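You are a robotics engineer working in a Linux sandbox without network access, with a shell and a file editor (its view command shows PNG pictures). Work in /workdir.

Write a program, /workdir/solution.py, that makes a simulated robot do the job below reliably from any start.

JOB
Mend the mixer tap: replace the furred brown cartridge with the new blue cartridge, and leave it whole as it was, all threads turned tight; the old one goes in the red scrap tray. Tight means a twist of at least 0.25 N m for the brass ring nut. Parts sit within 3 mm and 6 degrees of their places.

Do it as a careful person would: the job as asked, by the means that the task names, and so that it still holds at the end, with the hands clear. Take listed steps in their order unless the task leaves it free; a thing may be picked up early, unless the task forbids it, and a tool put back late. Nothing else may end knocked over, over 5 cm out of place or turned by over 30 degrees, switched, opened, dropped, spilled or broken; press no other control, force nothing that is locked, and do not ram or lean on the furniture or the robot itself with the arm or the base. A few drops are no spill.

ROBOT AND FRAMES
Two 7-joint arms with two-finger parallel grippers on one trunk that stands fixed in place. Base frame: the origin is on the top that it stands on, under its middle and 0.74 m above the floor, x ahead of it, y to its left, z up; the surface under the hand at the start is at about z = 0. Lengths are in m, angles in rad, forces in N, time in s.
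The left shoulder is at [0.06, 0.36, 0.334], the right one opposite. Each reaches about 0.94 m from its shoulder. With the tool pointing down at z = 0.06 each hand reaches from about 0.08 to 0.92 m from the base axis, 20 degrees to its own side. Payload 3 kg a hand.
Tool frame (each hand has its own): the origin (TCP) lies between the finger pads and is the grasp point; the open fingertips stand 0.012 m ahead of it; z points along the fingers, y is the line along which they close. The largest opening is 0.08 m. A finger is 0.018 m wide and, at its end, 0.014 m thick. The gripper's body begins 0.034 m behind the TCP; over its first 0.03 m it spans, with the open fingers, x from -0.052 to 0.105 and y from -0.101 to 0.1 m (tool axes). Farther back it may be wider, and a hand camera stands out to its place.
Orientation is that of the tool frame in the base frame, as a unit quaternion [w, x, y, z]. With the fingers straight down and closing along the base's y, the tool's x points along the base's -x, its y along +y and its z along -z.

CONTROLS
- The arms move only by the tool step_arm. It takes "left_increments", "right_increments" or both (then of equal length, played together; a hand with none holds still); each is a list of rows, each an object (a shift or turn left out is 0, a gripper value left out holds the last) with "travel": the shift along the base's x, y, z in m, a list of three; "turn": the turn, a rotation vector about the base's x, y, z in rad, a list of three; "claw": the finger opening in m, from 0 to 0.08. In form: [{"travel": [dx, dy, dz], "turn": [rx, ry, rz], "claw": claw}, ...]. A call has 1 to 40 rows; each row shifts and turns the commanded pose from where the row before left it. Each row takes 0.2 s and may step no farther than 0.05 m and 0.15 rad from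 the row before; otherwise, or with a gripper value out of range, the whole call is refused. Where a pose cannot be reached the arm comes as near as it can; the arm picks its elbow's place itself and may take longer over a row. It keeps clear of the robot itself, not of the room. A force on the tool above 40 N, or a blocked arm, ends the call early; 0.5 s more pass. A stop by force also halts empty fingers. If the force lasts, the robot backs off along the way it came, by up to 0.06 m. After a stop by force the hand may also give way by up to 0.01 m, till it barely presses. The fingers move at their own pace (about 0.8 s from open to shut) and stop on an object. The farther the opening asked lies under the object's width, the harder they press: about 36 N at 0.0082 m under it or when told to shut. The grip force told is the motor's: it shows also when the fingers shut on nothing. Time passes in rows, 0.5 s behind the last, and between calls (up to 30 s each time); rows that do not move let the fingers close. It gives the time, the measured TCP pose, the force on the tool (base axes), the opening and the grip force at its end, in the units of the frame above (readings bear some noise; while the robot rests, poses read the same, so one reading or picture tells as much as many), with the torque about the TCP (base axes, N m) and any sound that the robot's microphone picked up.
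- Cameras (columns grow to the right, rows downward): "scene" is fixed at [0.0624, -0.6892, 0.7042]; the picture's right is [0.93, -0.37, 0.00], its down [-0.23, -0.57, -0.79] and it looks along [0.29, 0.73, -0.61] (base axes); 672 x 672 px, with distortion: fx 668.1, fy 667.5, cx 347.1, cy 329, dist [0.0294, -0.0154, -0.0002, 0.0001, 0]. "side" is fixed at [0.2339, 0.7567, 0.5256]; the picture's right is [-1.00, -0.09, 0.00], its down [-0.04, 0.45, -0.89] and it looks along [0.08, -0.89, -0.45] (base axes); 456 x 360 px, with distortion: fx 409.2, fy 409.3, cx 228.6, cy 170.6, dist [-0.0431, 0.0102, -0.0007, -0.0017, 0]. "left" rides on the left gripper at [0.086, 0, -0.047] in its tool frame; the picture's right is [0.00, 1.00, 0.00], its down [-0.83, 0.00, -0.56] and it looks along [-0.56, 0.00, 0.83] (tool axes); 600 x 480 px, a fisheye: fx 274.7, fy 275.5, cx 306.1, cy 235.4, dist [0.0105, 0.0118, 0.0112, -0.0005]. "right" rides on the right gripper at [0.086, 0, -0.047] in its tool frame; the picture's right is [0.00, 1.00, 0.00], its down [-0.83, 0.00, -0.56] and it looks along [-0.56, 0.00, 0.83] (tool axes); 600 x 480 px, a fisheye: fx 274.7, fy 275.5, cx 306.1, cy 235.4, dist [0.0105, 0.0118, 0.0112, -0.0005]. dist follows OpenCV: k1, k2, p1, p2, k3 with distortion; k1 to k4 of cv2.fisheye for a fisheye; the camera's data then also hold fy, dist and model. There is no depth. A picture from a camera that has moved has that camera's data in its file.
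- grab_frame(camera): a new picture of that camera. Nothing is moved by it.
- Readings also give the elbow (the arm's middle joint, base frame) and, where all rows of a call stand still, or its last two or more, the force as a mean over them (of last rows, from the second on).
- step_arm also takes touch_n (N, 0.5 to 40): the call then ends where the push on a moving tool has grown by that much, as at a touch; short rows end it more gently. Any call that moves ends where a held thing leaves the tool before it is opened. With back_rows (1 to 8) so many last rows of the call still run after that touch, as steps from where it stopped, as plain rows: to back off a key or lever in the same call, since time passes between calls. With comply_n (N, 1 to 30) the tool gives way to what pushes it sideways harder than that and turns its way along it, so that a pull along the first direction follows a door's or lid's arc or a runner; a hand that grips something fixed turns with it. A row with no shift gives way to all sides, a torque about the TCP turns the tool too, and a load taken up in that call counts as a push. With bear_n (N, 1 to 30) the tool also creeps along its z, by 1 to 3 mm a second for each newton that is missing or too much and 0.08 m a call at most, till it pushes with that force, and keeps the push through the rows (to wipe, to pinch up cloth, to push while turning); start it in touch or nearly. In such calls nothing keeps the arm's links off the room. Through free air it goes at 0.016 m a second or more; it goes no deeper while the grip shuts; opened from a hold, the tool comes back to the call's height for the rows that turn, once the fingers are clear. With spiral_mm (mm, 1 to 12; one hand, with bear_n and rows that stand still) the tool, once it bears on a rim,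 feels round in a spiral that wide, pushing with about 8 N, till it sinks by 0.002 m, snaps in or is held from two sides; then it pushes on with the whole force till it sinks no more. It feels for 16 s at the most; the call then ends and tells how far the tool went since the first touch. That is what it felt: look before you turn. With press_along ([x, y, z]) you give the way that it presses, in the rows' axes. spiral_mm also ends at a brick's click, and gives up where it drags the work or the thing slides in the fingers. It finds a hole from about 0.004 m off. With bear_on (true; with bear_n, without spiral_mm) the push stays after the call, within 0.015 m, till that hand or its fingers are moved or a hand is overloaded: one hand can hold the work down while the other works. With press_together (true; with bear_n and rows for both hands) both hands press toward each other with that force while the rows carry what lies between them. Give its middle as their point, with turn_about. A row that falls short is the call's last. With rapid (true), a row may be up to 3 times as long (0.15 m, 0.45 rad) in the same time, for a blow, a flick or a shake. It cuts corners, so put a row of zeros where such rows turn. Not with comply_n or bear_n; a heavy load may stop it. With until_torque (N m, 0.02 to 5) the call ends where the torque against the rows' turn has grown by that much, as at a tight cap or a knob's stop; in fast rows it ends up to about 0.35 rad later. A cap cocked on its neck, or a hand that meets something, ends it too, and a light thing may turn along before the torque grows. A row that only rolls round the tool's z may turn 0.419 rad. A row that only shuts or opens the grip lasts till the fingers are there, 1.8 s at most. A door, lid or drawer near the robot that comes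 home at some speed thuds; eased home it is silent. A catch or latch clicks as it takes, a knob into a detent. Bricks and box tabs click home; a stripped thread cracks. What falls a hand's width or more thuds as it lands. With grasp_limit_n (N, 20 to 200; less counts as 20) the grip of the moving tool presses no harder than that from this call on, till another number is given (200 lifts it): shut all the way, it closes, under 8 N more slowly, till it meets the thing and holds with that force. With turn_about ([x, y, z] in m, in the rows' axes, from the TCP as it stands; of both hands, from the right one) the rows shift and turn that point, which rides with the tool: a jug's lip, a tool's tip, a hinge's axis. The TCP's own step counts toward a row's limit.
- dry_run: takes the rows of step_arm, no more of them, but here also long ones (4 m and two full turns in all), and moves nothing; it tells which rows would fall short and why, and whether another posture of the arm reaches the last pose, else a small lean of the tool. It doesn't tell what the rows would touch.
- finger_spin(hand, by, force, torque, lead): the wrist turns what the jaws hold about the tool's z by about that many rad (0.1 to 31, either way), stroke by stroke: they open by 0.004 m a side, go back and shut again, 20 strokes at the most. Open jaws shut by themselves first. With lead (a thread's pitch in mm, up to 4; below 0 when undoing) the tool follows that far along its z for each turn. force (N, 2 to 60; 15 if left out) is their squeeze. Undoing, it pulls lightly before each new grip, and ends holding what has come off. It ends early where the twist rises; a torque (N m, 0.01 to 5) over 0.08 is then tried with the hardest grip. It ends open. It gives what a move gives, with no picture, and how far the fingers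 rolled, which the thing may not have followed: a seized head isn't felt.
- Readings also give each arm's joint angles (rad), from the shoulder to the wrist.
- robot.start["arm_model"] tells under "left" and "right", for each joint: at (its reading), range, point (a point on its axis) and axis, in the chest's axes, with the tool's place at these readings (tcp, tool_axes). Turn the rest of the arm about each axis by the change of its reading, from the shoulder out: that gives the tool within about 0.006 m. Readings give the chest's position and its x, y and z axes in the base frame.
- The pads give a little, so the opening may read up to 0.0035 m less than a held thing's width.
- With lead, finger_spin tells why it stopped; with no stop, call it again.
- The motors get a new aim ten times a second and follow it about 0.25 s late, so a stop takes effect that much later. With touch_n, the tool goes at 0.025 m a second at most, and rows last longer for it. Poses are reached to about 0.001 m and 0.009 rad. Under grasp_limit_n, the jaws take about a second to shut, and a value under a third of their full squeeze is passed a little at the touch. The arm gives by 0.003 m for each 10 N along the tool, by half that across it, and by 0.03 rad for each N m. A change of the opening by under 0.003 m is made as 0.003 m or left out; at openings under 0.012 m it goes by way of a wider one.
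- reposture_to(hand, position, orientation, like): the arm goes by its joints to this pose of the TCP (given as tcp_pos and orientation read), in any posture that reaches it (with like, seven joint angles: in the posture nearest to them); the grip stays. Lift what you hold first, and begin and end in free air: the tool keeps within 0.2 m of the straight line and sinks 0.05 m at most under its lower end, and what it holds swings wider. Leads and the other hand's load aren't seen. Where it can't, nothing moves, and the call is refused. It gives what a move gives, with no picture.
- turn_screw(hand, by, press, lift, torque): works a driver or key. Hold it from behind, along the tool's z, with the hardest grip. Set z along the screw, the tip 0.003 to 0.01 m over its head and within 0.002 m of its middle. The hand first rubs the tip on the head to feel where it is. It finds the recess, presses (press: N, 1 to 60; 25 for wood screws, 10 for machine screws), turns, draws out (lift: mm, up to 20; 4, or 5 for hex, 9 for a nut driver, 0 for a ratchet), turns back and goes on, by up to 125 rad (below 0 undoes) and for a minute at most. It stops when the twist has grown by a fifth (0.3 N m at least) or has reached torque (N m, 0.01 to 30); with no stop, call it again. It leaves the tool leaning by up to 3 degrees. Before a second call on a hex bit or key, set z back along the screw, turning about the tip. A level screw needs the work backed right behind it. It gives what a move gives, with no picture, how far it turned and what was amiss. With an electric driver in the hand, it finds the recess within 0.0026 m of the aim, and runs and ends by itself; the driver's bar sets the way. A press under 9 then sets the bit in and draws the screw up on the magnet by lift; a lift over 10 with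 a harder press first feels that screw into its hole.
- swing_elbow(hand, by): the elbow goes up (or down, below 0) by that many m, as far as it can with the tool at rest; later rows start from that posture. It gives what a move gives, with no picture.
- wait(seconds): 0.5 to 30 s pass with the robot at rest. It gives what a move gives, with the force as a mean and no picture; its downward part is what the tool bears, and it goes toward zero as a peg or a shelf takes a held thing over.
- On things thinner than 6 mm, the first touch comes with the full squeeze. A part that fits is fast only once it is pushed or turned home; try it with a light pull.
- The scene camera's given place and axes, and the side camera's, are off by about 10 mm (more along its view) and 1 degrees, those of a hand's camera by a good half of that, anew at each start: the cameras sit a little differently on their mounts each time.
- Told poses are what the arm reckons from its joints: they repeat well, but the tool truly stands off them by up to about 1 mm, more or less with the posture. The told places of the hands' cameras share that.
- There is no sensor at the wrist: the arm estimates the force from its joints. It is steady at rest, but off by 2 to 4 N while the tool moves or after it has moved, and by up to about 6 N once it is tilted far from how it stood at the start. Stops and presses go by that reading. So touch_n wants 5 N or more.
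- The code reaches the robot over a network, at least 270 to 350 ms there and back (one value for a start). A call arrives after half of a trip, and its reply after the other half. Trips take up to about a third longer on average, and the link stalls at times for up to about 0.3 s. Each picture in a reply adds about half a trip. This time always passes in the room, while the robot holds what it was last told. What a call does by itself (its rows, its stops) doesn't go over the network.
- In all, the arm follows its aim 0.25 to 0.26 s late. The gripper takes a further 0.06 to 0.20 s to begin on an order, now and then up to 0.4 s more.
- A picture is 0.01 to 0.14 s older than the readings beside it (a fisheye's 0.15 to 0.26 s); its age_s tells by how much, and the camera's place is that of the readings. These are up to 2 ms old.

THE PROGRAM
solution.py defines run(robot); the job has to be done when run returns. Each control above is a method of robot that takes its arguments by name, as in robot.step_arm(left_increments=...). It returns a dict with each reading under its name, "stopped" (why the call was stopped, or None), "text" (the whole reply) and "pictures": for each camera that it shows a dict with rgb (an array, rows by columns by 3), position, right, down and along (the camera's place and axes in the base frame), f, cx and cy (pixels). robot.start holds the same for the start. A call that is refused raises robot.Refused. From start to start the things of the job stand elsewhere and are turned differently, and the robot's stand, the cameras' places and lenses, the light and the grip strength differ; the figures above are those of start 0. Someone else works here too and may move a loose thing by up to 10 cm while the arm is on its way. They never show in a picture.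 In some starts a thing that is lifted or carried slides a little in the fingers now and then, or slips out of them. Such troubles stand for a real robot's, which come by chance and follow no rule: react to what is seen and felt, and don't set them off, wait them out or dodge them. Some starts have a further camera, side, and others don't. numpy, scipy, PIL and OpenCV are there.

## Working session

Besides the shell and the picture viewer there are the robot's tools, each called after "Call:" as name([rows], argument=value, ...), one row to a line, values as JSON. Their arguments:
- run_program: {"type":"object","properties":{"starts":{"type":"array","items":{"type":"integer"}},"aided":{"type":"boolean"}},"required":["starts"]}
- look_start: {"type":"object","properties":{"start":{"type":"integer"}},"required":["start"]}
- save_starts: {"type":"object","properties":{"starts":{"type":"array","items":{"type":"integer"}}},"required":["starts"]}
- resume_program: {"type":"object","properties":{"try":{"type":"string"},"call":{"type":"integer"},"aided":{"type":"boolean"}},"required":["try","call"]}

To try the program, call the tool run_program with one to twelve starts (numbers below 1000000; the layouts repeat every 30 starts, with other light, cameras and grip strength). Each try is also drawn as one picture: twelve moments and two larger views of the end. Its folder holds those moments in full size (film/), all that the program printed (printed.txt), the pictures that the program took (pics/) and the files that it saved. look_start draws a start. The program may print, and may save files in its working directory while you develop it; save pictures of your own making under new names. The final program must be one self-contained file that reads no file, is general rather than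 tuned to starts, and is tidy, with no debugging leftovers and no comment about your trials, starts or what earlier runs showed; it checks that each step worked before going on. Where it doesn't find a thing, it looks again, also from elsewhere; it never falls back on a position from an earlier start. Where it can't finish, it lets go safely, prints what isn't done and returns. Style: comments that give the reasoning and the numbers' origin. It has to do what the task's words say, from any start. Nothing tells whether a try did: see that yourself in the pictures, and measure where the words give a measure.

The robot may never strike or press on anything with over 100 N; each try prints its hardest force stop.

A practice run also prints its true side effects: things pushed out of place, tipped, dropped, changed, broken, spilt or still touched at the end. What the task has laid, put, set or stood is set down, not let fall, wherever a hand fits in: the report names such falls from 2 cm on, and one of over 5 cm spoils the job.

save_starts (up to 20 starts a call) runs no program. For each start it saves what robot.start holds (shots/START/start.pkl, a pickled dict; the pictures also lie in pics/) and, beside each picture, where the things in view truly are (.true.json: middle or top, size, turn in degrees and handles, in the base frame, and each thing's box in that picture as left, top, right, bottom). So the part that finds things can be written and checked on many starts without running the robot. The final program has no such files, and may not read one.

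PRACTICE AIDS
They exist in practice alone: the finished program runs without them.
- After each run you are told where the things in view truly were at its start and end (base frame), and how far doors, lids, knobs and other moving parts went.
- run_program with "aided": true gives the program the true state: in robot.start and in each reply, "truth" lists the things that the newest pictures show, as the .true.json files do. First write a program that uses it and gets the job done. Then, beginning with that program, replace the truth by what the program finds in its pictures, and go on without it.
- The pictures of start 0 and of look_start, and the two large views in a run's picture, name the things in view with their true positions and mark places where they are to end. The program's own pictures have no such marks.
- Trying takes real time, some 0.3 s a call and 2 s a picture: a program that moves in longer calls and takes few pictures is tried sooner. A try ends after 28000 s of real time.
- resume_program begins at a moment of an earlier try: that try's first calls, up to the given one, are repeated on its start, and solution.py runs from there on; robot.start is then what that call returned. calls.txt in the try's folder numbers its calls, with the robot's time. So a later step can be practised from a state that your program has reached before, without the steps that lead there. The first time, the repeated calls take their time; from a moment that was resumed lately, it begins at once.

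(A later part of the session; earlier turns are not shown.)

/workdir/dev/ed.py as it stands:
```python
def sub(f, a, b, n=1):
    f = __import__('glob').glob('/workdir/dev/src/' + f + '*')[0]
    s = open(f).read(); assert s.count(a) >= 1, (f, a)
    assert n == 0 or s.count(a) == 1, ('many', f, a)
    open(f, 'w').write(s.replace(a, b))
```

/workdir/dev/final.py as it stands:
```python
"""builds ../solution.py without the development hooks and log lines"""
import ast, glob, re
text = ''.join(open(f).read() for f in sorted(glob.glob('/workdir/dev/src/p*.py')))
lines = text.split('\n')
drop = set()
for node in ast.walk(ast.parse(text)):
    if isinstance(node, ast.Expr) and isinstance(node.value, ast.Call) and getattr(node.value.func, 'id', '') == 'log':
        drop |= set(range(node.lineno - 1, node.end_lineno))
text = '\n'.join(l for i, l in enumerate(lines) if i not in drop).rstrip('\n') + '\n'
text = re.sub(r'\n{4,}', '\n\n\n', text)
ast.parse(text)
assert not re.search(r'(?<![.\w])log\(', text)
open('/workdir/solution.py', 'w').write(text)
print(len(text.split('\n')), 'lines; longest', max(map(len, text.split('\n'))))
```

```bash
cd /workdir/dev; cp -r src /tmp/src_054; python - <<'EOF'
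from ed import sub
sub('p6', """            if self.holding is not None and self.opening < self.holding / 2:
""", """            # The robot stops as soon as a part is gone, when the fingers may not have closed far yet.
            gone = 'left the tool' in (self.reply['stopped'] or '')
            if self.holding is not None and (gone or self.opening < self.holding / 2):
""")
EOF
python final.py; cd ..; diff /tmp/final_b.py solution.py; python -m py_compile solution.py && echo ok; awk 'length>120' solution.py | wc -l; sed -n 968,992p solution.py; grep -n "def draw_up" -A32 solution.py
```

```text
2013 lines; longest 120
895c895,897
<             if self.holding is not None and self.opening < self.holding / 2:
---
>             # The robot stops as soon as a part is gone, when the fingers may not have closed far yet.
>             gone = 'left the tool' in (self.reply['stopped'] or '')
>             if self.holding is not None and (gone or self.opening < self.holding / 2):
ok
0
        self.play([{'travel': [0, 0, 0.3 * MM * force + lift]}])  # the arm gives by 3 mm for each 10 N
        self.aim = self.pose

    def spin(self, angle, **options):
        """Rolls the wrist by that angle, anticlockwise as seen from above."""
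        count = int(abs(angle) / 0.35) + 1
        return self.play([{'turn': (-self.aim[:3, 2] * angle / count).tolist()}] * count, **options)

    def grip(self, width=None):
        """Shuts the fingers on something, of that width if given. The pads give by 3.5 mm; a tray's rim adds 3."""
        before = self.opening
        least, most = (1.5 * MM, before - 4 * MM) if width is None else (width - 4 * MM, width + 2 * MM)
        self.play([{'claw': 0.0}, {}, {}])
        found = self.opening
        if not least < found < most:
            self.open(before)
            raise Trouble(f'the fingers shut to {found / MM:.0f} mm, which is not the width of the part')
        self.holding = found

    def open(self, opening):
        self.holding = None
        self.play([{'claw': min(opening, 0.08)}, {}])


# --------------------------------------------------------------------------------------------
1759:    def draw_up(self, part):
1760-        """Lifts the held part clear of the tap's mouth, by no more force than a push fit takes."""
1761-        rise = part.mouth + 0.006 - part.lowest(self.arm.pose @ self.held)
1762-        if rise > 0 and self.arm.feel(rise * UP, push=25):
1763-            self.release()
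1764-            raise Trouble(f'the {part.name} does not come off')
1765-
1766-    def nut_grip(self, roll, rise=0.0):
1767-        place = self.tap[:3, 3] + (NUT.seat + NUT.grip + 0.001 + rise) * UP  # 1 mm more keeps the palm off the stem
1768-        return tool_at(place, self.arm.middle_yaw(place) + roll)
1769-
1770-    def regrip_nut(self, roll, rise=0.0):
1771-        """Lets go, rolls the wrist back and centres the open fingers on the nut."""
1772-        self.release(NUT.width + SNUG)
1773-        self.arm.spin(roll - self.arm.roll(self.arm.aim))
1774-        self.arm.settle(self.nut_grip(roll, rise))
1775-
1776-    def grip_nut(self):
1777-        self.arm.grip(NUT.width)
1778-        self.held = frame(NUT.grip * UP) @ FINGERS_DOWN
1779-        del self.lying[NUT]
1780-
1781-    def stroke(self, way, **options):
1782-        """One stroke on the gripped nut: way 1 undoes, -1 does up. Returns the turns made."""
1783-        before = self.arm.roll(self.arm.pose)
1784-        self.arm.play([{'travel': [0, 0, way * PITCH * STROKE / (2 * np.pi)]}])  # the thread's rise, given in advance
1785-        self.arm.spin(way * STROKE / 2 - self.arm.roll(self.arm.aim), **options)
1786-        return abs(self.arm.roll(self.arm.pose) - before) / (2 * np.pi)
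1787-
1788-    def unscrew(self, at_least=3.5):
1789-        """Undoes the nut; after so many turns, a light pull after each stroke tells whether it is free."""
1790-        self.hover_over_tap(lambda: shifted(self.nut_grip(-STROKE / 2), STANDOFF * UP), opening_for(NUT.width))
1791-        self.lower_round(NUT, self.nut_grip(-STROKE / 2), self.seat(NUT))
```

```bash
cd /workdir; grep -r -l "left the tool" runs/*/ --include=*.txt | wc -l; grep -r -h "left the tool" runs/*/ --include=*.txt | cut -c1-220 | head -70; cat dev/build.sh; ls dev
```

```text
40
[223.1] go right p=[ 0.4195 -0.4504  0.0406] yaw=-159.7 z=[ 0.    -0.002 -1.   ] F=[0.1, -0.5, 1.5] T=[0.05, 0.12, -0.16] w=0.011 g=0.0 j7=0.108 stop=stopped in row 6 (right hand): the held thing left the tool; the comma
      stopped in row 6 (right hand): the held thing left the tool; the commanded pose is now the measured one
[223.8] setdown right p=[ 0.4195 -0.4505  0.0401] yaw=-159.7 z=[ 0.    -0.002 -1.   ] F=[0.1, -0.6, 3.6] T=[0.1, 0.14, -0.15] w=0.0 g=30.8 j7=0.112 stop=stopped in row 1 (right hand): the held thing left the tool; the co
      stopped in row 1 (right hand): the held thing left the tool; the commanded pose is now the measured one
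      heard: thud | stopped in row 7 (right hand): the held thing left the tool; the commanded pose is now the measured one
      stops so far: 2, the hardest at 40 N | stopped in row 3 (right hand): the held thing left the tool; the commanded pose is now the measured one
[78.2] r p=[0.3295 0.1291 0.2165] yaw=-122.9 lean=[-0.1 -0.3] F=[ 0.8 -0.3  0.1] Tz=0.06 w=0.0007 g=0 j7=0.13 stopped in row 1 (right hand): the held thing left the tool; the commanded pose is now the measured one
[396.9] r p=[ 0.5006 -0.1719  0.1281] yaw=-172.0 lean=[-0.2  0.2] F=[-0.5 -0.5 -1.3] Tz=0.00 w=0.0160 g=0 j7=0.56 stopped in row 5 (right hand): the held thing left the tool; the commanded pose is now the measured one
[421.7] r p=[ 0.589  -0.1094  0.1566] yaw=-179.9 lean=[ 0.1 -0.5] F=[-0.4 -0.7  0.6] Tz=-0.23 w=0.0144 g=0 j7=0.42 head pan, tilt: [0.021, 1.065] | stopped in row 6 (right hand): the held thing left the tool; the command
[368.5] r p=[ 0.3417 -0.0439  0.2499] yaw=-164.7 lean=[0.1 0.1] F=[-0.2 -0.7 -1.3] Tz=-0.16 w=0.0053 g=0 j7=0.15 heard: thud | stopped in row 5 (right hand): the held thing left the tool; the commanded pose is now the me
[603.3] r p=[0.2647 0.0001 0.1328] yaw=179.3 lean=[ 0.1 -9.9] F=[-0.9 -2.2 -1.1] Tz=-0.12 w=0.0000 g=35 j7=0.64 stopped in row 5 (right hand): the held thing left the tool; the commanded pose is now the measured one
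[107.2] r p=[ 0.2444 -0.1294  0.2495] yaw=-32.3 lean=[-0.1 -0.1] F=[0.3 2.1 0.1] Tz=0.05 w=0.0000 g=32 j7=-2.08 stopped in row 5 (right hand): the held thing left the tool; the commanded pose is now the measured one
[566.4] r p=[ 0.6043 -0.4456  0.0651] yaw=122.6 lean=[4.1 2.7] F=[ 0.6 -0.1  1.2] Tz=0.00 w=0.0000 g=30 j7=0.75 head pan, tilt: [-0.133, 1.073] | stopped in row 3 (right hand): the held thing left the tool; the commanded
[266.1] r p=[0.2747 0.0216 0.2493] yaw=33.9 lean=[ 12.3 -18.3] F=[-0.8  0.3 -0.5] Tz=-0.25 w=0.0000 g=30 j7=-2.62 stopped in row 3 (right hand): the held thing left the tool; the commanded pose is now the measured one
[377.6] r p=[ 0.3795 -0.3803  0.1926] yaw=180.0 lean=[ 0.  -0.6] F=[2.6 2.  0.8] Tz=-0.10 w=0.0068 g=0 j7=-0.17 heard: thud | stopped in row 6 (right hand): the held thing left the tool; the commanded pose is now the mea
[1132.3] r p=[ 0.4504 -0.2992  0.0882] yaw=-179.8 lean=[-0.   0.1] F=[ 1.5 -1.2  1.1] Tz=-0.03 w=0.0000 g=26 j7=1.07 stops so far: 1, the hardest at 40 N | stopped in row 1 (right hand): the held thing left the tool; the
[500.5] r p=[ 0.4715 -0.37    0.0887] yaw=-180.0 lean=[-0.1 -0.2] F=[ 0.  -0.2  0.2] Tz=0.13 w=0.0000 g=26 j7=0.30 head pan, tilt: [-0.192, 1.168] | stopped in row 1 (right hand): the held thing left the tool; the comman
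[489.9] r p=[ 0.55   -0.2511  0.082 ] yaw=-179.9 lean=[ 0.  -0.1] F=[-0.6  0.9 -1.6] Tz=-0.11 w=0.0220 g=0 j7=-0.36 head pan, tilt: [-0.134, 1.028] | stopped in row 3 (right hand): the held thing left the tool; the comma
[150.0] r p=[ 0.4993 -0.4293  0.0673] yaw=179.9 lean=[0.2 0.1] F=[ 0.7 -1.2 -0.7] Tz=0.02 w=0.0000 g=30 j7=0.26 stopped in row 1 (right hand): the held thing left the tool; the commanded pose is now the measured one
[279.5] r p=[0.2956 0.0977 0.2499] yaw=43.0 lean=[ 15.  -16.3] F=[ 1.2  0.3 -1.3] Tz=-0.08 w=0.0000 g=26 j7=-2.14 stopped in row 3 (right hand): the held thing left the tool; the commanded pose is now the measured one
[498.4] r p=[ 0.4889 -0.27    0.1768] yaw=179.9 lean=[0.  0.1] F=[-1.7 -1.   0.5] Tz=-0.09 w=0.0000 g=24 j7=0.03 stopped in row 4 (right hand): the held thing left the tool; the commanded pose is now the measured one
[296.3] r p=[0.242  0.119  0.2492] yaw=49.9 lean=[ 16.7 -14.3] F=[ 0.4  0.7 -0.1] Tz=-0.06 w=0.0239 g=0 j7=-2.87 stopped in row 3 (right hand): the held thing left the tool; the commanded pose is now the measured one
[149.5] r p=[ 0.4492 -0.4587  0.0598] yaw=-179.7 lean=[-0.7 -1. ] F=[ 0.8 -0.3  0.6] Tz=0.07 w=0.0000 g=28 j7=-0.24 stopped in row 1 (right hand): the held thing left the tool; the commanded pose is now the measured one
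[210.2] r p=[ 0.4527 -0.4585  0.2496] yaw=-179.7 lean=[0.1 0. ] F=[-0.7  1.1  0.2] Tz=-0.10 w=0.0000 g=30 j7=-0.20 heard: thud | stopped in row 1 (right hand): the held thing left the tool; the commanded pose is now the 
[239.3] r p=[ 0.4908 -0.2786  0.1262] yaw=-179.8 lean=[0.2 0.2] F=[ 0.2  0.4 -0.8] Tz=0.14 w=0.0000 g=24 j7=0.36 heard: thud | stopped in row 33 (right hand): the held thing left the tool; the commanded pose is now the m
[288.5] r p=[ 0.5092 -0.3821  0.2501] yaw=-146.1 lean=[-13.2 -22. ] F=[ 0.9 -1.   1. ] Tz=0.31 w=0.0000 g=0 j7=-0.92 heard: thud | stopped in row 7 (right hand): the held thing left the tool; the commanded pose is now th
[446.5] r p=[ 0.489  -0.2799  0.2318] yaw=-179.9 lean=[ 0.  -0.2] F=[-1.4 -0.5 -0.1] Tz=0.03 w=0.0054 g=0 j7=0.75 heard: thud | stopped in row 8 (right hand): the held thing left the tool; the commanded pose is now the m
[505.2] r p=[ 0.487  -0.2814  0.2493] yaw=-35.3 lean=[-25.5  -6.6] F=[-0.7 -1.4  0.9] Tz=0.27 w=0.0184 g=0 j7=-1.42 heard: thud | stopped in row 10 (right hand): the held thing left the tool; the commanded pose is now th
[470.8] r p=[ 0.5496 -0.2512  0.1593] yaw=180.0 lean=[0.  0.1] F=[ 0.4  0.8 -1.1] Tz=0.16 w=0.0000 g=29 j7=-0.18 stopped in row 4 (right hand): the held thing left the tool; the commanded pose is now the measured one
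[138.9] r p=[0.332  0.0131 0.2333] yaw=-161.4 lean=[ 0.  -0.1] F=[ 0.3  0.4 -0.1] Tz=-0.12 w=0.0148 g=0 j7=0.55 stopped in row 2 (right hand): the held thing left the tool; the commanded pose is now the measured one
[114.7] r p=[ 0.336  -0.1402  0.2151] yaw=-118.0 lean=[ 0.1 -0.1] F=[-0.8  0.7  1.3] Tz=-0.21 w=0.0000 g=27 j7=-0.56 stopped in row 5 (right hand): the held thing left the tool; the commanded pose is now the measured one
[242.8] r p=[ 0.3907 -0.1354  0.0671] yaw=-90.8 lean=[25.1 -0.4] F=[0.2 1.6 1.4] Tz=0.00 w=0.0000 g=28 j7=-2.41 stopped in row 2 (right hand): the held thing left the tool; the commanded pose is now the measured one
[636.2] r p=[ 0.3968 -0.2325  0.0745] yaw=-130.4 lean=[0.9 4.4] F=[-1.6  3.   0.4] Tz=0.07 w=0.0000 g=28 j7=0.39 stopped in row 16 (right hand): the held thing left the tool; the commanded pose is now the measured one
[905.6] r p=[ 0.3579 -0.1522  0.0777] yaw=150.1 lean=[27.3 47.4] F=[-0.3  1.4  0.4] Tz=-0.30 w=0.0168 g=0 j7=0.21 stopped in row 2 (right hand): the held thing left the tool; the commanded pose is now the measured one
[123.1] r p=[ 0.2703 -0.0102  0.1651] yaw=-179.9 lean=[0.1 0.2] F=[-1.3 -1.2  1.1] Tz=0.04 w=0.0000 g=28 j7=0.87 head pan, tilt: [-0.157, 1.04] | heard: thud | stopped in row 15 (right hand): the held thing left the tool
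[308.5] r p=[ 0.5499 -0.2501  0.0685] yaw=-179.9 lean=[-0.   0.7] F=[-0.7 -0.4  0.3] Tz=0.03 w=0.0000 g=28 j7=-0.31 head pan, tilt: [-0.157, 1.04] | stopped in row 1 (right hand): the held thing left the tool; the comman
[7910.8] r p=[ 0.5242 -0.2243  0.1075] yaw=135.5 lean=[-7.1 -7.1] F=[-1.6 -1.5  0.4] Tz=-0.13 w=0.0000 g=28 j7=0.99 stopped in row 2 (right hand): the held thing left the tool; the commanded pose is now the measured one
[8157.6] r p=[ 0.5606 -0.396   0.0955] yaw=93.9 lean=[19.8  1.5] F=[-2.8  0.4 -0.9] Tz=-0.25 w=0.0000 g=28 j7=1.24 stopped in row 1 (right hand): the held thing left the tool; the commanded pose is now the measured one
[5435.3] r p=[ 0.5488 -0.2047  0.0929] yaw=-75.1 lean=[-49.7 -13.4] F=[0.8 1.5 1.2] Tz=0.21 w=0.0000 g=28 j7=-0.41 stopped in row 23 (right hand): the held thing left the tool; the commanded pose is now the measured one
[118.2] r p=[ 0.3482 -0.1677  0.2151] yaw=-121.3 lean=[0.1 0.1] F=[-0.9  0.8  0.6] Tz=0.03 w=0.0000 g=32 j7=-0.57 heard: thud | stopped in row 7 (right hand): the held thing left the tool; the commanded pose is now the m
[116.4] r p=[0.3167 0.0001 0.2155] yaw=-153.3 lean=[-0.1 -0.2] F=[ 2.   0.3 -0.4] Tz=0.06 w=0.0000 g=24 j7=0.39 heard: thud | stopped in row 9 (right hand): the held thing left the tool; the commanded pose is now the mea
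[369.3] r p=[ 0.2661 -0.0128  0.0525] yaw=29.9 lean=[ 18.5 -31.8] F=[1.8 0.5 0.9] Tz=0.24 w=0.0000 g=20 j7=-0.10 stopped in row 7 (right hand): the held thing left the tool; the commanded pose is now the measured one
[700.3] r p=[ 0.4796 -0.3798  0.0957] yaw=180.0 lean=[ 0.2 -0.1] F=[0.3 0.6 0.4] Tz=0.20 w=0.0000 g=26 j7=-0.23 heard: thud | stopped in row 31 (right hand): the held thing left the tool; the commanded pose is now the me
[332.3] r p=[0.2983 0.274  0.0956] yaw=178.7 lean=[0. 0.] F=[-1.8 -0.4  1.3] Tz=-0.03 w=0.0000 g=24 j7=1.45 stopped in row 3 (right hand): the held thing left the tool; the commanded pose is now the measured one
[475.9] r p=[ 0.3729 -0.374   0.0911] yaw=-162.5 lean=[-13.4  53.3] F=[ 1.1 -0.3  3.6] Tz=0.01 w=0.0146 g=0 j7=-0.03 stopped in row 15 (right hand): the held thing left the tool; the commanded pose is now the measured on
[266.8] r p=[ 0.4696 -0.2701  0.0958] yaw=179.9 lean=[0.  0.2] F=[-0.6 -0.6  1.1] Tz=-0.11 w=0.0102 g=0 j7=0.33 heard: thud | stopped in row 32 (right hand): the held thing left the tool; the commanded pose is now the me
[583.3] r p=[ 0.4591 -0.5005  0.0864] yaw=179.8 lean=[-0.1 -0.1] F=[ 1.3 -0.8  0.9] Tz=-0.11 w=0.0292 g=0 j7=-0.23 stopped in row 3 (right hand): the held thing left the tool; the commanded pose is now the measured one
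[2309.3] r p=[ 0.4445 -0.3107  0.0691] yaw=-178.2 lean=[  0.3 -10. ] F=[ 0.5  0.3 -2. ] Tz=0.08 w=0.0000 g=30 j7=1.15 stopped in row 3 (right hand): the held thing left the tool; the commanded pose is now the measured on
[933.4] r p=[ 0.3796 -0.4208  0.0733] yaw=179.9 lean=[-0.2 -0.3] F=[ 1.6 -2.3 -1.1] Tz=-0.06 w=0.0013 g=0 j7=-0.42 stopped in row 3 (right hand): the held thing left the tool; the commanded pose is now the measured one
[100.1] r p=[ 0.4494 -0.2096  0.1245] yaw=-179.7 lean=[ 0. -0.] F=[2.6 1.  1.5] Tz=0.12 w=0.0000 g=28 j7=0.38 heard: thud | stopped in row 19 (right hand): the held thing left the tool; the commanded pose is now the meas
[1262.0] r p=[0.2347 0.0286 0.2498] yaw=176.8 lean=[ 1.4 22. ] F=[ 3.1  1.7 -1.4] Tz=0.29 w=0.0000 g=26 j7=0.70 stopped in row 3 (right hand): the held thing left the tool; the commanded pose is now the measured one
[399.2] r p=[0.3303 0.0134 0.2515] yaw=48.6 lean=[ 16.5 -14.5] F=[ 0.9  1.1 -0.8] Tz=-0.10 w=0.0000 g=22 j7=-2.89 heard: thud | stopped in row 3 (right hand): the held thing left the tool; the commanded pose is now the m
[990.6] r p=[ 0.5003 -0.237   0.069 ] yaw=164.8 lean=[-2.4 -9.5] F=[ 1.  -0.4 -0.9] Tz=-0.17 w=0.0000 g=19 j7=1.10 stopped in row 3 (right hand): the held thing left the tool; the commanded pose is now the measured one
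[113.2] r p=[0.2951 0.0319 0.2145] yaw=-81.6 lean=[0.2 0. ] F=[-0.6  1.7 -1.8] Tz=-0.06 w=0.0000 g=25 j7=-0.75 stopped in row 1 (right hand): the held thing left the tool; the commanded pose is now the measured one
[263.9] r p=[ 0.4821 -0.212   0.0603] yaw=-103.6 lean=[-53.7  15.1] F=[-2.2  1.2 -1.2] Tz=0.22 w=0.0000 g=26 j7=-0.54 stopped in row 2 (right hand): the held thing left the tool; the commanded pose is now the measured on
[425.1] r p=[ 0.4796 -0.1846  0.0727] yaw=-104.9 lean=[34.5 -9.2] F=[-0.7 -0.8 -0.6] Tz=0.04 w=0.0000 g=26 j7=-2.52 stopped in row 9 (right hand): the held thing left the tool; the commanded pose is now the measured one
[831.1] r p=[0.3469 0.2264 0.0966] yaw=179.4 lean=[-0.2  0.1] F=[-0.4  0.  -1.2] Tz=0.05 w=0.0000 g=14 j7=1.52 stopped in row 2 (right hand): the held thing left the tool; the commanded pose is now the measured one
[381.1] r p=[ 0.3693 -0.4399  0.0731] yaw=179.9 lean=[ 0.2 -0.1] F=[ 0.5 -0.8  0.8] Tz=-0.01 w=0.0100 g=0 j7=-0.47 stopped in row 3 (right hand): the held thing left the tool; the commanded pose is now the measured one
[432.1] r p=[ 0.3702 -0.4387  0.1418] yaw=-179.8 lean=[-0.1  0.1] F=[ 1.3 -0.6  0.8] Tz=0.03 w=0.0214 g=0 j7=0.02 stopped in row 4 (right hand): the held thing left the tool; the commanded pose is now the measured one
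[266.8] r p=[ 0.6003 -0.2097  0.1017] yaw=179.8 lean=[-0.3  0.1] F=[-0.3  0.1 -1. ] Tz=-0.09 w=0.0000 g=26 j7=-0.28 heard: thud | stopped in row 34 (right hand): the held thing left the tool; the commanded pose is now th
[286.9] r p=[0.2743 0.0223 0.1769] yaw=34.0 lean=[ 12.3 -18.2] F=[-0.3  0.3 -2.5] Tz=0.01 w=0.0216 g=37 j7=-2.25 stopped in row 6 (right hand): the held thing left the tool; the commanded pose is now the measured one
[566.0] r p=[ 0.4978 -0.236   0.1683] yaw=165.7 lean=[-2.5 -9.6] F=[-2.6  0.5  1.4] Tz=0.02 w=0.0000 g=29 j7=0.72 head pan, tilt: [-0.113, 1.03] | stopped in row 5 (right hand): the held thing left the tool; the commande
stopped in row 2 (right hand): the held thing left the tool; the commanded pose is now the measured one
stopped in row 2 (right hand): the held thing left the tool; the commanded pose is now the measured one
#!/bin/sh
cd /workdir/dev; cat src/p*.py devhook.py $1 > ../solution.py; python -c "import ast;ast.parse(open('../solution.py').read())"
build.sh
bundle.py
d1.py
d10.py
d11.py
d2.py
d3.py
d4.py
d5.py
d6.py
d7.py
d8.py
d9.py
dbase.py
devhook.py
e1.py
e10.py
e11.py
e2.py
e3.py
e4.py
e5.py
e6.py
e7.py
e8.py
e9.py
ed.py
final.py
fix1.npy
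h.py
mont.py
mount1.npy
mounts16.pkl
old_p7_job.py
src
t1.py
t2.py
t3.py
t4.py
t5.py
t6.py
t7.py
v0.py
xlib.py
```

Call:
run_program(starts=[1022,1023,1024,1025,1026,1027,1028,1029,1030,1031,1032,1033])

```text
start 1022: the program ran to its end; ended at 676 s after 388 calls; force stops 0; side effects: none; picture: runs/057_start1022/film.png
truly, at the start (base frame, m): spare mixer tap middle [0.3, 0.083, 0.069], turned -123.0 degrees; blue cartridge middle [0.346, 0.325, 0.039], turned -90.0 degrees; chrome dome middle [0.33, 0.129, 0.143], turned -123.0 degrees; chrome lever middle [0.309, 0.097, 0.18], turned -123.0 degrees; tap scrap top [0.373, -0.157, 0.004], turned -74.0 degrees; mixer tap leaflet middle [0.578, 0.217, 0.133], turned -86.0 degrees; white spares tray middle [0.348, 0.325, 0.007], turned -90.0 degrees; red scrap tray middle [0.373, -0.157, 0.013], turned -74.0 degrees
truly, at the end (base frame, m): spare mixer tap middle [0.3, 0.083, 0.069], turned -123.0 degrees; blue cartridge middle [0.329, 0.13, 0.147], turned -123.0 degrees; chrome dome middle [0.33, 0.129, 0.143], turned -123.0 degrees; chrome lever middle [0.31, 0.097, 0.18], turned -122.0 degrees; furred brown cartridge middle [0.374, -0.16, 0.039], turned -1.0 degrees; tap scrap top [0.373, -0.157, 0.004], turned -74.0 degrees; red scrap tray middle [0.373, -0.157, 0.013], turned -74.0 degrees; folded teal t-shirt middle [0.183, 0.871, 0.03], turned -89.0 degrees; folded teal t-shirt middle [0.189, 0.876, 0.01], turned -91.0 degrees
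Setback: the part slipped out of the fingers.
The tap is mended.

start 1023: the program ran to its end; ended at 627 s after 373 calls; force stops 0; side effects: none; picture: runs/057_start1023/film.png
truly, at the start (base frame, m): spare mixer tap middle [0.32, -0.04, 0.069], turned -102.0 degrees; blue cartridge middle [0.346, 0.225, 0.039], turned -90.0 degrees; chrome dome middle [0.331, 0.013, 0.143], turned -102.0 degrees; chrome lever middle [0.323, -0.024, 0.18], turned -102.0 degrees; tap scrap top [0.358, -0.288, 0.004], turned -125.0 degrees; mixer tap leaflet middle [0.589, 0.159, 0.133], turned -100.0 degrees; white spares tray middle [0.348, 0.225, 0.007], turned -90.0 degrees; red scrap tray middle [0.358, -0.288, 0.013], turned -125.0 degrees
truly, at the end (base frame, m): spare mixer tap middle [0.32, -0.04, 0.069], turned -102.0 degrees; blue cartridge middle [0.329, 0.014, 0.147], turned -102.0 degrees; chrome dome middle [0.331, 0.013, 0.143], turned -107.0 degrees; chrome lever middle [0.323, -0.024, 0.18], turned -102.0 degrees; furred brown cartridge middle [0.359, -0.291, 0.039], turned 30.0 degrees; tap scrap top [0.358, -0.288, 0.004], turned -125.0 degrees; red scrap tray middle [0.358, -0.288, 0.013], turned -125.0 degrees
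The tap is mended.

start 1024: the program ran to its end; ended at 619 s after 365 calls; force stops 0; side effects: none; picture: runs/057_start1024/film.png
truly, at the start (base frame, m): spare mixer tap middle [0.38, 0.012, 0.069], turned -79.0 degrees; blue cartridge middle [0.346, 0.225, 0.039], turned -90.0 degrees; chrome dome middle [0.37, 0.066, 0.143], turned -79.0 degrees; chrome lever middle [0.377, 0.028, 0.18], turned -79.0 degrees; tap scrap top [0.362, -0.266, 0.004], turned -96.0 degrees; mixer tap leaflet middle [0.613, 0.21, 0.133], turned -85.0 degrees; red scrap tray middle [0.362, -0.266, 0.013], turned -96.0 degrees
truly, at the end (base frame, m): spare mixer tap middle [0.38, 0.012, 0.069], turned -79.0 degrees; blue cartridge middle [0.369, 0.066, 0.147], turned -80.0 degrees; chrome dome middle [0.37, 0.066, 0.143], turned -80.0 degrees; chrome lever middle [0.377, 0.028, 0.18], turned -80.0 degrees; furred brown cartridge middle [0.361, -0.268, 0.039], turned -60.0 degrees; tap scrap top [0.362, -0.266, 0.004], turned -96.0 degrees; red scrap tray middle [0.362, -0.266, 0.013], turned -96.0 degrees; folded teal t-shirt middle [0.183, 0.771, 0.03], turned -89.0 degrees; folded teal t-shirt middle [0.189, 0.776, 0.01], turned -91.0 degrees
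The tap is mended.

start 1025: the program ran to its end; ended at 707 s after 399 calls; force stops 0; side effects: none; picture: runs/057_start1025/film.png
truly, at the start (base frame, m): spare mixer tap middle [0.279, 0.046, 0.069], turned -107.0 degrees; blue cartridge middle [0.246, 0.275, 0.039], turned -90.0 degrees; chrome dome middle [0.295, 0.098, 0.143], turned -107.0 degrees; chrome lever middle [0.284, 0.061, 0.18], turned -107.0 degrees; tap scrap top [0.317, -0.225, 0.004], turned -116.0 degrees; mixer tap leaflet middle [0.517, 0.246, 0.133], turned -93.0 degrees
truly, at the end (base frame, m): spare mixer tap middle [0.279, 0.046, 0.069], turned -107.0 degrees; blue cartridge middle [0.294, 0.099, 0.147], turned -109.0 degrees; chrome dome middle [0.295, 0.098, 0.143], turned -107.0 degrees; chrome lever middle [0.284, 0.061, 0.18], turned -107.0 degrees; furred brown cartridge middle [0.318, -0.228, 0.039], turned 31.0 degrees; tap scrap top [0.317, -0.225, 0.004], turned -116.0 degrees; red scrap tray middle [0.317, -0.225, 0.013], turned -116.0 degrees; folded teal t-shirt middle [0.083, 0.821, 0.03], turned -89.0 degrees; folded teal t-shirt middle [0.089, 0.826, 0.01], turned -91.0 degrees; wooden linen tray middle [0.408, 0.865, 0.015], turned -90.0 degrees
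Setback: the ring nut is no longer where it was.
The tap is mended.

start 1026: the program ran to its end; ended at 592 s after 362 calls; force stops 0; side effects: none; picture: runs/057_start1026/film.png
truly, at the start (base frame, m): spare mixer tap middle [0.271, -0.087, 0.069], turned -104.0 degrees; blue cartridge middle [0.246, 0.125, 0.039], turned -90.0 degrees; chrome dome middle [0.284, -0.034, 0.143], turned -104.0 degrees; chrome lever middle [0.275, -0.071, 0.18], turned -104.0 degrees; tap scrap top [0.317, -0.309, 0.004], turned -93.0 degrees; mixer tap leaflet middle [0.517, 0.1, 0.133], turned -87.0 degrees; white spares tray middle [0.248, 0.125, 0.007], turned -90.0 degrees
truly, at the end (base frame, m): spare mixer tap middle [0.271, -0.087, 0.069], turned -104.0 degrees; blue cartridge middle [0.283, -0.034, 0.147], turned -104.0 degrees; chrome dome middle [0.284, -0.034, 0.143], turned -104.0 degrees; chrome lever middle [0.275, -0.071, 0.18], turned -104.0 degrees; furred brown cartridge middle [0.316, -0.311, 0.039], turned 31.0 degrees; tap scrap top [0.317, -0.309, 0.004], turned -93.0 degrees; red scrap tray middle [0.317, -0.309, 0.013], turned -93.0 degrees
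The tap is mended.

start 1027: the program ran to its end; ended at 623 s after 372 calls; force stops 0; side effects: none; picture: runs/057_start1027/film.png
truly, at the start (base frame, m): spare mixer tap middle [0.302, -0.021, 0.069], turned -80.0 degrees; blue cartridge middle [0.346, 0.225, 0.039], turned -90.0 degrees; chrome dome middle [0.293, 0.033, 0.143], turned -80.0 degrees; chrome lever middle [0.3, -0.005, 0.18], turned -80.0 degrees; tap scrap top [0.331, -0.267, 0.004], turned -90.0 degrees; mixer tap leaflet middle [0.609, 0.216, 0.133], turned -86.0 degrees
truly, at the end (base frame, m): spare mixer tap middle [0.302, -0.021, 0.069], turned -80.0 degrees; blue cartridge middle [0.292, 0.033, 0.147], turned -80.0 degrees; chrome dome middle [0.293, 0.033, 0.143], turned -80.0 degrees; chrome lever middle [0.299, -0.005, 0.18], turned -80.0 degrees; furred brown cartridge middle [0.331, -0.268, 0.039], turned -60.0 degrees; tap scrap top [0.331, -0.267, 0.004], turned -90.0 degrees; red scrap tray middle [0.331, -0.267, 0.013], turned -90.0 degrees; folded teal t-shirt middle [0.183, 0.771, 0.03], turned -89.0 degrees; folded teal t-shirt middle [0.189, 0.777, 0.01], turned -91.0 degrees
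The tap is mended.

start 1028: the program ran to its end; ended at 770 s after 443 calls; force stops 0; side effects: none; picture: runs/057_start1028/film.png
truly, at the start (base frame, m): spare mixer tap middle [0.288, -0.1, 0.069], turned -120.0 degrees; blue cartridge middle [0.346, 0.125, 0.039], turned -90.0 degrees; chrome dome middle [0.315, -0.052, 0.143], turned -120.0 degrees; chrome lever middle [0.296, -0.085, 0.18], turned -120.0 degrees; tap scrap top [0.363, -0.351, 0.004], turned -106.0 degrees; mixer tap leaflet middle [0.581, 0.127, 0.133], turned -97.0 degrees; red scrap tray middle [0.363, -0.351, 0.013], turned -106.0 degrees
truly, at the end (base frame, m): spare mixer tap middle [0.288, -0.1, 0.069], turned -120.0 degrees; blue cartridge middle [0.314, -0.051, 0.147], turned -120.0 degrees; chrome dome middle [0.315, -0.052, 0.143], turned -120.0 degrees; chrome lever middle [0.296, -0.085, 0.18], turned -120.0 degrees; furred brown cartridge middle [0.364, -0.353, 0.039], turned 30.0 degrees; tap scrap top [0.363, -0.351, 0.004], turned -106.0 degrees; red scrap tray middle [0.363, -0.351, 0.013], turned -106.0 degrees; folded teal t-shirt middle [0.183, 0.671, 0.03], turned -89.0 degrees
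Setback: the part slipped out of the fingers.
The tap is mended.

start 1029: the program ran to its end; ended at 784 s after 434 calls; force stops 0; side effects: none; picture: runs/057_start1029/film.png
truly, at the start (base frame, m): spare mixer tap middle [0.32, -0.027, 0.069], turned -93.0 degrees; blue cartridge middle [0.346, 0.225, 0.039], turned -90.0 degrees; chrome dome middle [0.323, 0.027, 0.143], turned -93.0 degrees; chrome lever middle [0.321, -0.01, 0.18], turned -93.0 degrees; tap scrap top [0.332, -0.267, 0.004], turned -70.0 degrees; mixer tap leaflet middle [0.594, 0.229, 0.133], turned -93.0 degrees; red scrap tray middle [0.332, -0.267, 0.013], turned -70.0 degrees
truly, at the end (base frame, m): spare mixer tap middle [0.32, -0.027, 0.069], turned -93.0 degrees; blue cartridge middle [0.321, 0.027, 0.147], turned -93.0 degrees; chrome dome middle [0.323, 0.028, 0.143], turned -81.0 degrees; chrome lever middle [0.321, -0.01, 0.18], turned -93.0 degrees; furred brown cartridge middle [0.332, -0.269, 0.039], turned -89.0 degrees; tap scrap top [0.332, -0.267, 0.004], turned -70.0 degrees; red scrap tray middle [0.332, -0.267, 0.013], turned -70.0 degrees; folded teal t-shirt middle [0.183, 0.771, 0.03], turned -89.0 degrees; folded teal t-shirt middle [0.189, 0.776, 0.01], turned -91.0 degrees
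Setback: the part slipped out of the fingers.
Setback: the dome is no longer where it was.
The tap is mended.

start 1030: the program ran to its end; ended at 717 s after 413 calls; force stops 0; side effects: none; picture: runs/057_start1030/film.png
truly, at the start (base frame, m): spare mixer tap middle [0.249, -0.044, 0.069], turned -135.0 degrees; blue cartridge middle [0.296, 0.175, 0.039], turned -90.0 degrees; chrome dome middle [0.288, -0.005, 0.143], turned -135.0 degrees; chrome lever middle [0.261, -0.032, 0.18], turned -135.0 degrees; tap scrap top [0.334, -0.28, 0.004], turned -77.0 degrees; mixer tap leaflet middle [0.55, 0.148, 0.133], turned -82.0 degrees
truly, at the end (base frame, m): spare mixer tap middle [0.249, -0.044, 0.069], turned -135.0 degrees; blue cartridge middle [0.287, -0.004, 0.147], turned -136.0 degrees; chrome dome middle [0.288, -0.005, 0.143], turned 106.0 degrees; chrome lever middle [0.261, -0.032, 0.18], turned -136.0 degrees; furred brown cartridge middle [0.336, -0.283, 0.039], turned -1.0 degrees; tap scrap top [0.334, -0.28, 0.004], turned -77.0 degrees; red scrap tray middle [0.334, -0.28, 0.013], turned -77.0 degrees
Setback: the fingers met something at the dome.
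The tap is mended.

start 1031: the program ran to its end; ended at 621 s after 371 calls; force stops 0; side effects: none; picture: runs/057_start1031/film.png
truly, at the start (base frame, m): spare mixer tap middle [0.427, -0.03, 0.069], turned -91.0 degrees; blue cartridge middle [0.346, 0.225, 0.039], turned -90.0 degrees; chrome dome middle [0.427, 0.025, 0.143], turned -91.0 degrees; chrome lever middle [0.427, -0.013, 0.18], turned -91.0 degrees; tap scrap top [0.368, -0.266, 0.004], turned -97.0 degrees; red scrap tray middle [0.368, -0.266, 0.013], turned -97.0 degrees; mixer tap leaflet middle [0.633, 0.194, 0.133], turned -89.0 degrees
truly, at the end (base frame, m): spare mixer tap middle [0.426, -0.03, 0.069], turned -91.0 degrees; blue cartridge middle [0.426, 0.024, 0.147], turned -91.0 degrees; chrome dome middle [0.427, 0.025, 0.143], turned -91.0 degrees; chrome lever middle [0.427, -0.013, 0.18], turned -91.0 degrees; furred brown cartridge middle [0.367, -0.268, 0.039], turned -60.0 degrees; tap scrap top [0.368, -0.266, 0.004], turned -97.0 degrees; red scrap tray middle [0.368, -0.266, 0.013], turned -97.0 degrees; folded teal t-shirt middle [0.183, 0.771, 0.03], turned -89.0 degrees; folded teal t-shirt middle [0.189, 0.776, 0.01], turned -91.0 degrees
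The tap is mended.

start 1032: the program ran to its end; ended at 646 s after 397 calls; force stops 0; side effects: none; picture: runs/057_start1032/film.png
truly, at the start (base frame, m): spare mixer tap middle [0.314, -0.066, 0.069], turned -90.0 degrees; blue cartridge middle [0.296, 0.175, 0.039], turned -90.0 degrees; chrome dome middle [0.314, -0.011, 0.143], turned -90.0 degrees; chrome lever middle [0.314, -0.049, 0.18], turned -90.0 degrees; tap scrap top [0.291, -0.282, 0.004], turned -98.0 degrees; mixer tap leaflet middle [0.532, 0.135, 0.133], turned -91.0 degrees; red scrap tray middle [0.291, -0.282, 0.013], turned -98.0 degrees; white spares tray middle [0.298, 0.175, 0.007], turned -90.0 degrees
truly, at the end (base frame, m): spare mixer tap middle [0.314, -0.066, 0.069], turned -90.0 degrees; blue cartridge middle [0.312, -0.01, 0.147], turned -90.0 degrees; chrome dome middle [0.314, -0.011, 0.143], turned -95.0 degrees; chrome lever middle [0.314, -0.048, 0.18], turned -90.0 degrees; furred brown cartridge middle [0.291, -0.282, 0.039], turned -90.0 degrees; tap scrap top [0.291, -0.282, 0.004], turned -98.0 degrees; red scrap tray middle [0.291, -0.282, 0.013], turned -98.0 degrees; folded teal t-shirt middle [0.133, 0.721, 0.03], turned -89.0 degrees; folded teal t-shirt middle [0.139, 0.726, 0.01], turned -91.0 degrees
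Setback: the part slipped out of the fingers.
The tap is mended.

start 1033: the program ran to its end; ended at 602 s after 362 calls; force stops 0; side effects: none; picture: runs/057_start1033/film.png
truly, at the start (base frame, m): spare mixer tap middle [0.333, 0.005, 0.069], turned -137.0 degrees; blue cartridge middle [0.346, 0.275, 0.039], turned -90.0 degrees; chrome dome middle [0.373, 0.042, 0.143], turned -137.0 degrees; chrome lever middle [0.345, 0.017, 0.18], turned -137.0 degrees; tap scrap top [0.343, -0.238, 0.004], turned -86.0 degrees; mixer tap leaflet middle [0.608, 0.241, 0.133], turned -88.0 degrees
truly, at the end (base frame, m): spare mixer tap middle [0.333, 0.005, 0.069], turned -137.0 degrees; blue cartridge middle [0.373, 0.044, 0.147], turned -137.0 degrees; chrome dome middle [0.373, 0.042, 0.143], turned -137.0 degrees; chrome lever middle [0.345, 0.017, 0.18], turned -137.0 degrees; furred brown cartridge middle [0.343, -0.24, 0.039], turned -1.0 degrees; tap scrap top [0.343, -0.238, 0.004], turned -87.0 degrees; red scrap tray middle [0.343, -0.238, 0.013], turned -87.0 degrees
The tap is mended.
```

```bash
cd /workdir; f=$(grep -r -l "^\[286.9\] r p=\[0.2743" runs/*/ --include=*.txt); echo $f; grep -n "^\[286.9\]" -B14 -A22 $f | cut -c1-260
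```

```text
runs/053_start210/log.txt
146-[261.4] r p=[ 0.491  -0.2903  0.023 ] yaw=-179.9 lean=[-0.1 -0.1] F=[ 0.6 -0.2 -1.9] Tz=-0.05 w=0.0498 g=37 j7=0.55 stopped in row 9 (right hand): the force on the tool changed by as much as was asked; the commanded pose now lies on the row's line, as far 
147-[262.9] r p=[ 0.4911 -0.2903  0.0229] yaw=-179.9 lean=[-0.1 -0.1] F=[-0.3 -1.  -0.9] Tz=-0.01 w=0.0498 g=37 j7=0.55 stopped in row 2 (right hand): the force on the tool changed by as much as was asked; the commanded pose now lies on the row's line, as far 
148-[264.6] r p=[ 0.4911 -0.2903  0.0228] yaw=-179.9 lean=[-0.1 -0.1] F=[ 0.1 -0.8 -1.4] Tz=-0.01 w=0.0718 g=0 j7=0.55 
149-[266.0] r p=[ 0.4907 -0.2897  0.0727] yaw=-180.0 lean=[-0.2  0.3] F=[ 0.9  0.4 -2.3] Tz=0.18 w=0.0718 g=0 j7=0.42 
150-@ 021_park-set_down_ringnut
151-# see ring nut 0.46 at [ 0.491 -0.29   0.014] tilt 0 ERR [1.4 0.6 0. ]  truetilt 0
152-[269.2] r p=[ 0.491  -0.2899  0.2498] yaw=-179.9 lean=[-0.2  0.3] F=[ 2.1  0.4 -1.3] Tz=-0.07 w=0.0718 g=0 j7=0.03 
153-[276.5] r p=[0.2603 0.0126 0.1998] yaw=33.6 lean=[ 12.1 -18.2] F=[ 2.   0.1 -0.5] Tz=0.07 w=0.0558 g=0 j7=-2.39 
154-@ 022_pull_off-hover_over_tap_oldcartridge
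155-[278.4] r p=[0.2644 0.0157 0.1868] yaw=33.5 lean=[ 12.2 -18.2] F=[ 0.8  0.1 -0.6] Tz=0.14 w=0.0558 g=0 j7=-2.31 
156-[279.5] r p=[0.2633 0.0163 0.1868] yaw=34.0 lean=[ 12.4 -18.1] F=[ 0.8  0.  -0.7] Tz=0.13 w=0.0558 g=0 j7=-2.32 
157-[280.6] r p=[0.2634 0.0153 0.1867] yaw=34.0 lean=[ 12.4 -18.1] F=[ 0.5 -0.6 -0.5] Tz=0.15 w=0.0558 g=0 j7=-2.33 
158-[283.3] r p=[0.2751 0.022  0.1536] yaw=34.0 lean=[ 12.2 -18.3] F=[ 1.6 -1.1 -1.1] Tz=0.11 w=0.0558 g=0 j7=-1.89 
159-[285.0] r p=[0.2747 0.0223 0.1536] yaw=34.0 lean=[ 12.3 -18.3] F=[ 1.5 -0.5  0. ] Tz=0.08 w=0.0338 g=38 j7=-1.89 
160:[286.9] r p=[0.2743 0.0223 0.1769] yaw=34.0 lean=[ 12.3 -18.2] F=[-0.3  0.3 -2.5] Tz=0.01 w=0.0216 g=37 j7=-2.25 stopped in row 6 (right hand): the held thing left the tool; the commanded pose is now the measured one
161-[288.4] r p=[0.2745 0.0223 0.1848] yaw=34.0 lean=[ 12.3 -18.4] F=[ 0.1 -1.  -2.6] Tz=0.15 w=0.0216 g=37 j7=-2.32 
162-[290.3] r p=[0.2739 0.0219 0.2508] yaw=34.0 lean=[ 12.3 -18.2] F=[-0.1  0.6 -1.6] Tz=0.13 w=0.0216 g=37 j7=-2.57 
163-[297.5] r p=[ 0.3252 -0.2387  0.3188] yaw=-179.7 lean=[-0.2 -0. ] F=[-0.3  0.8 -1.9] Tz=-0.16 w=0.0216 g=37 j7=-0.03 
164-@ 023_scrap-see_tray_oldcartridge
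165-# cheapest (np.float64(3.48), 'tilt', 23)
166-# placing [ 0.2743 -0.2656  0.004 ] lean 1
167-[299.6] r p=[ 0.3251 -0.2387  0.3187] yaw=-179.7 lean=[-0.2 -0. ] F=[-0.3  0.8 -2. ] Tz=-0.17 w=0.0216 g=37 j7=-0.03 
168-[302.7] r p=[ 0.2747 -0.2655  0.0801] yaw=179.9 lean=[ 0.1 23.2] F=[-1.9  2.4 -1.4] Tz=0.00 w=0.0216 g=38 j7=0.03 
169-@ 024_scrap-set_down_oldcartridge
170-# held old cartridge 0.41 at [ 0.274 -0.267  0.057] tilt 2 ERR [0.4 1.1 0.8] dyaw -2.6 truetilt 2
171-[304.6] r p=[ 0.2762 -0.2652  0.0859] yaw=-176.0 lean=[-2.2 22.9] F=[-0.6  1.3 -1.1] Tz=-0.05 w=0.0216 g=37 j7=0.00 
172-[307.1] r p=[ 0.2756 -0.2652  0.0633] yaw=-176.3 lean=[-2.4 22.7] F=[ 1.8  0.7 -3.5] Tz=-0.07 w=0.0216 g=37 j7=0.12 stopped in row 8 (right hand): the force on the tool changed by as much as was asked; the commanded pose now lies on the row's line, as far 
173-[308.4] r p=[ 0.2758 -0.2651  0.0632] yaw=-176.3 lean=[-2.5 22.5] F=[ 2.3  3.  -3.6] Tz=0.02 w=0.0216 g=37 j7=0.13 stopped in row 2 (right hand): the force on the tool changed by as much as was asked; the commanded pose now lies on the row's line, as far a
174-[310.1] r p=[ 0.2758 -0.2651  0.0631] yaw=-176.3 lean=[-2.4 22.7] F=[ 2.2  3.1 -3.3] Tz=0.02 w=0.0556 g=0 j7=0.13 
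175-[311.4] r p=[ 0.2955 -0.2624  0.109 ] yaw=-176.1 lean=[-2.4 22.5] F=[ 0.6  2.9 -2. ] Tz=-0.21 w=0.0556 g=0 j7=-0.01 
176-@ 025_scrap-set_down_oldcartridge
177-# see old cartridge 0.42 at [ 0.276 -0.266  0.039] tilt 0 ERR [ 1.2  0.5 -0. ] dyaw -2.2 truetilt 0
178-[314.2] r p=[ 0.2948 -0.263   0.2494] yaw=-176.1 lean=[-2.4 22.4] F=[ 0.6  1.1 -1.8] Tz=0.08 w=0.0556 g=0 j7=-0.10 
179-[316.1] r p=[ 0.3265 -0.2575  0.3209] yaw=-179.9 lean=[-0.   0.2] F=[ 2.2  1.4 -1.3] Tz=-0.18 w=0.0796 g=0 j7=-0.07 
180-@ 026_is_scrapped-see_tray_oldcartridge
181-# see old cartridge 0.32 at [ 0.275 -0.266  0.039] tilt 0 ERR [ 0.3  0.8 -0. ] dyaw -3.1 truetilt 0
182-[318.6] r p=[ 0.3266 -0.2576  0.3208] yaw=-179.9 lean=[-0.   0.2] F=[ 2.2  1.4 -1.3] Tz=-0.17 w=0.0796 g=0 j7=-0.07 
```

```bash
cd /workdir; sed -n 1425,1500p solution.py; grep -n -E "swing_elbow|reposture" runs/057_start1030/calls.txt; ls runs/057_start1030/pics | tr '\n' ' '
```

```text
        for tool in itertools.islice(grip_depths(tool_at(place + 2 * MM * UP, yaw, tilt), points), 1):
            inside = part.shape.contains(carry(inverse(pose) @ tool, jaws), 1 * MM)
            between, pinched = jaws[inside, 1], jaws[inside & pads, 1]
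            if len(pinched) > 5 and np.ptp(between) < min(np.ptp(pinched) + 9 * MM, 0.073):
                centred = tool @ frame((0, (between.min() + between.max()) / 2, 0))
                yield Grasp(centred, min(np.ptp(between) + SNUG, 0.08), True)


def touches(part, pose):
    """Tool poses with the shut fingertips on top of the part. A tilted hand bears with their edge, on the near side."""
    points = carry(pose, part.points)
    top = points[points[:, 2] > points[:, 2].max() - 1.5 * MM]
    for tilt, yaw in itertools.product(sorted(TILTS[::3], key=abs), np.arange(0, 360, 10) * DEG):
        nearest = top[(top @ toward(yaw) * tilt).argmin()]
        place = top.mean(0) + 0.7 * (nearest - top.mean(0)) * (abs(tilt) > 20 * DEG)
        yield tool_at(place, yaw, tilt) @ frame((0.009 * np.sign(tilt), 0, -0.012))


def stances(part, held):
    """Tool poses that put a part held like this on a level top at the origin, each with how awkward that is.

    Best is a lean from which it rights itself (squat parts tip at about 45 degrees, a cartridge
    at 30), next one from which it rolls on its side (past 110 degrees it drops on its head).
    The lower its middle, the less it falls.
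    """
    level = np.arctan2(-held[0, 2], -held[2, 2])  # the tilt at which the part is upright
    for tilt in TILTS + (level + 2.5 * DEG) % (5 * DEG) - 2.5 * DEG:
        tool = tool_at((0, 0, 0), 0, tilt)
        pose = tool @ held
        lowest = min(carry(where, points)[:, 2].min() - gap for where, points, gap in (
            (pose, part.points, 0), (tool, finger_points(0), 2 * MM), (tool, HAND, 4 * MM)))
        lean = np.arccos(np.clip(pose[2, 2], -1, 1))
        rights_itself = lean < (35 if part.width > 0.6 * part.points[:, 2].max() else 20) * DEG
        awkward = 3 * lean if rights_itself else 6 + 3 * abs(lean - np.pi / 2) + 4 * (lean > 109 * DEG)
        yield (shifted(tool, -pose[:3, 3] * (1, 1, 0) - lowest * UP),
               awkward + 100 * (carry(pose, part.middle)[2] - lowest))


class Job(Scout):
    setbacks = 0   # in the present step
    rough = False  # whether the part is held in a rough grasp

    # ---- taking and leaving ----

    def lower_round(self, part, tool, pose, rough=False):
        """Brings the open fingers from the standoff round the part at that pose and shuts them."""
        self.arm.settle(tool @ frame(-0.035 * UP))
        self.misses.append(tool)
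        if self.arm.feel(0.035 * tool[:3, 2], push=10):
            raise Trouble(f'the fingers met something at the {part.name}')
        self.arm.grip(None if rough else part.width)
        self.misses.pop()
        self.load, self.held, self.rough = part, inverse(tool) @ pose, rough

    def release(self, opening=None):
        self.lying[self.load], self.held = self.arm.pose @ self.held, None
        self.arm.open(opening or opening_for(self.arm.holding))

    def cheapest(self, options):
        """Of options (cost, tool pose, detail), the pose and detail of the cheapest that is possible, or None."""
        options = sorted(options, key=lambda option: option[0])
        best = self.first_possible(tool for _, tool, _ in options)
        return next(((tool, detail) for _, tool, detail in options if tool is best), None)

    def grasp_cost(self, part, grasp):
        """Least for the usual grip, or the best for standing the part up, that leaves the hand room."""
        tool, pose = grasp.tool, self.lying[part]
        held, standing = inverse(tool) @ pose, pose[2, 2] > 0.7
        cost = 5 * self.crowding(tool, grasp.opening, but=part)
        # What was in the way before is passed best with the fingers closing another way.
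        cost += sum(4 * (miss[:3, 1] @ tool[:3, 1]) ** 4 + 2 * np.allclose(miss, tool, atol=0.15)
                    for miss in self.misses if apart(miss[:3, 3], tool[:3, 3]) < 0.015)
        if grasp.rough:  # a last resort; the narrower and the nearer the part's weight, the less it twists
            return cost + 17 + 100 * grasp.opening + 2 * abs(tool[2, 0]) + 30 * apart(tool[:3, 3], pose[:3, 3])
        cost += 2 * (grasp.opening < opening_for(part.width))
        cost += 3 * skew(part, held) if standing else min(awkward for _, awkward in stances(part, held))
182:182 321.8 s reposture_to
299:299 506.2 s swing_elbow
000_left.json 000_left.png 000_right.json 000_right.png 000_scene.json 000_scene.png 000_side.json 000_side.png 007_right.json 007_right.png 012_right.json 012_right.png 017_right.json 017_right.png 022_right.json 022_right.png 026_right.json 026_right.png 031_right.json 031_right.png 036_right.json 036_right.png 040_right.json 040_right.png 046_right.json 046_right.png 051_right.json 051_right.png 056_right.json 056_right.png 061_right.json 061_right.png 066_right.json 066_right.png 072_right.json 072_right.png 084_right.json 084_right.png 091_right.json 091_right.png 096_right.json 096_right.png 109_right.json 109_right.png 115_right.json 115_right.png 118_right.json 118_right.png 121_right.json 121_right.png 171_right.json 171_right.png 177_right.json 177_right.png 182_right.json 182_right.png 191_right.json 191_right.png 195_right.json 195_right.png 201_right.json 201_right.png 206_right.json 206_right.png 210_right.json 210_right.png 217_right.json 217_right.png 224_right.json 224_right.png 228_right.json 228_right.png 238_right.json 238_right.png 243_right.json 243_right.png 247_right.json 247_right.png 257_right.json 257_right.png 259_right.json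 259_right.png 326_right.json 326_right.png 330_right.json 330_right.png 335_right.json 335_right.png 345_right.json 345_right.png 349_right.json 349_right.png 354_right.json 354_right.png 358_right.json 358_right.png 363_right.json 363_right.png 367_right.json 367_right.png 371_right.json 371_right.png 376_right.json 376_right.png 380_right.json 380_right.png 384_right.json 384_right.png 394_right.json 394_right.png 397_right.json 397_right.png 415_right.json 415_right.png 420_right.json 420_right.png 424_right.json 424_right.png 433_right.json 433_right.png 435_right.json 435_right.png 456_right.json 456_right.png 460_right.json 460_right.png 
```

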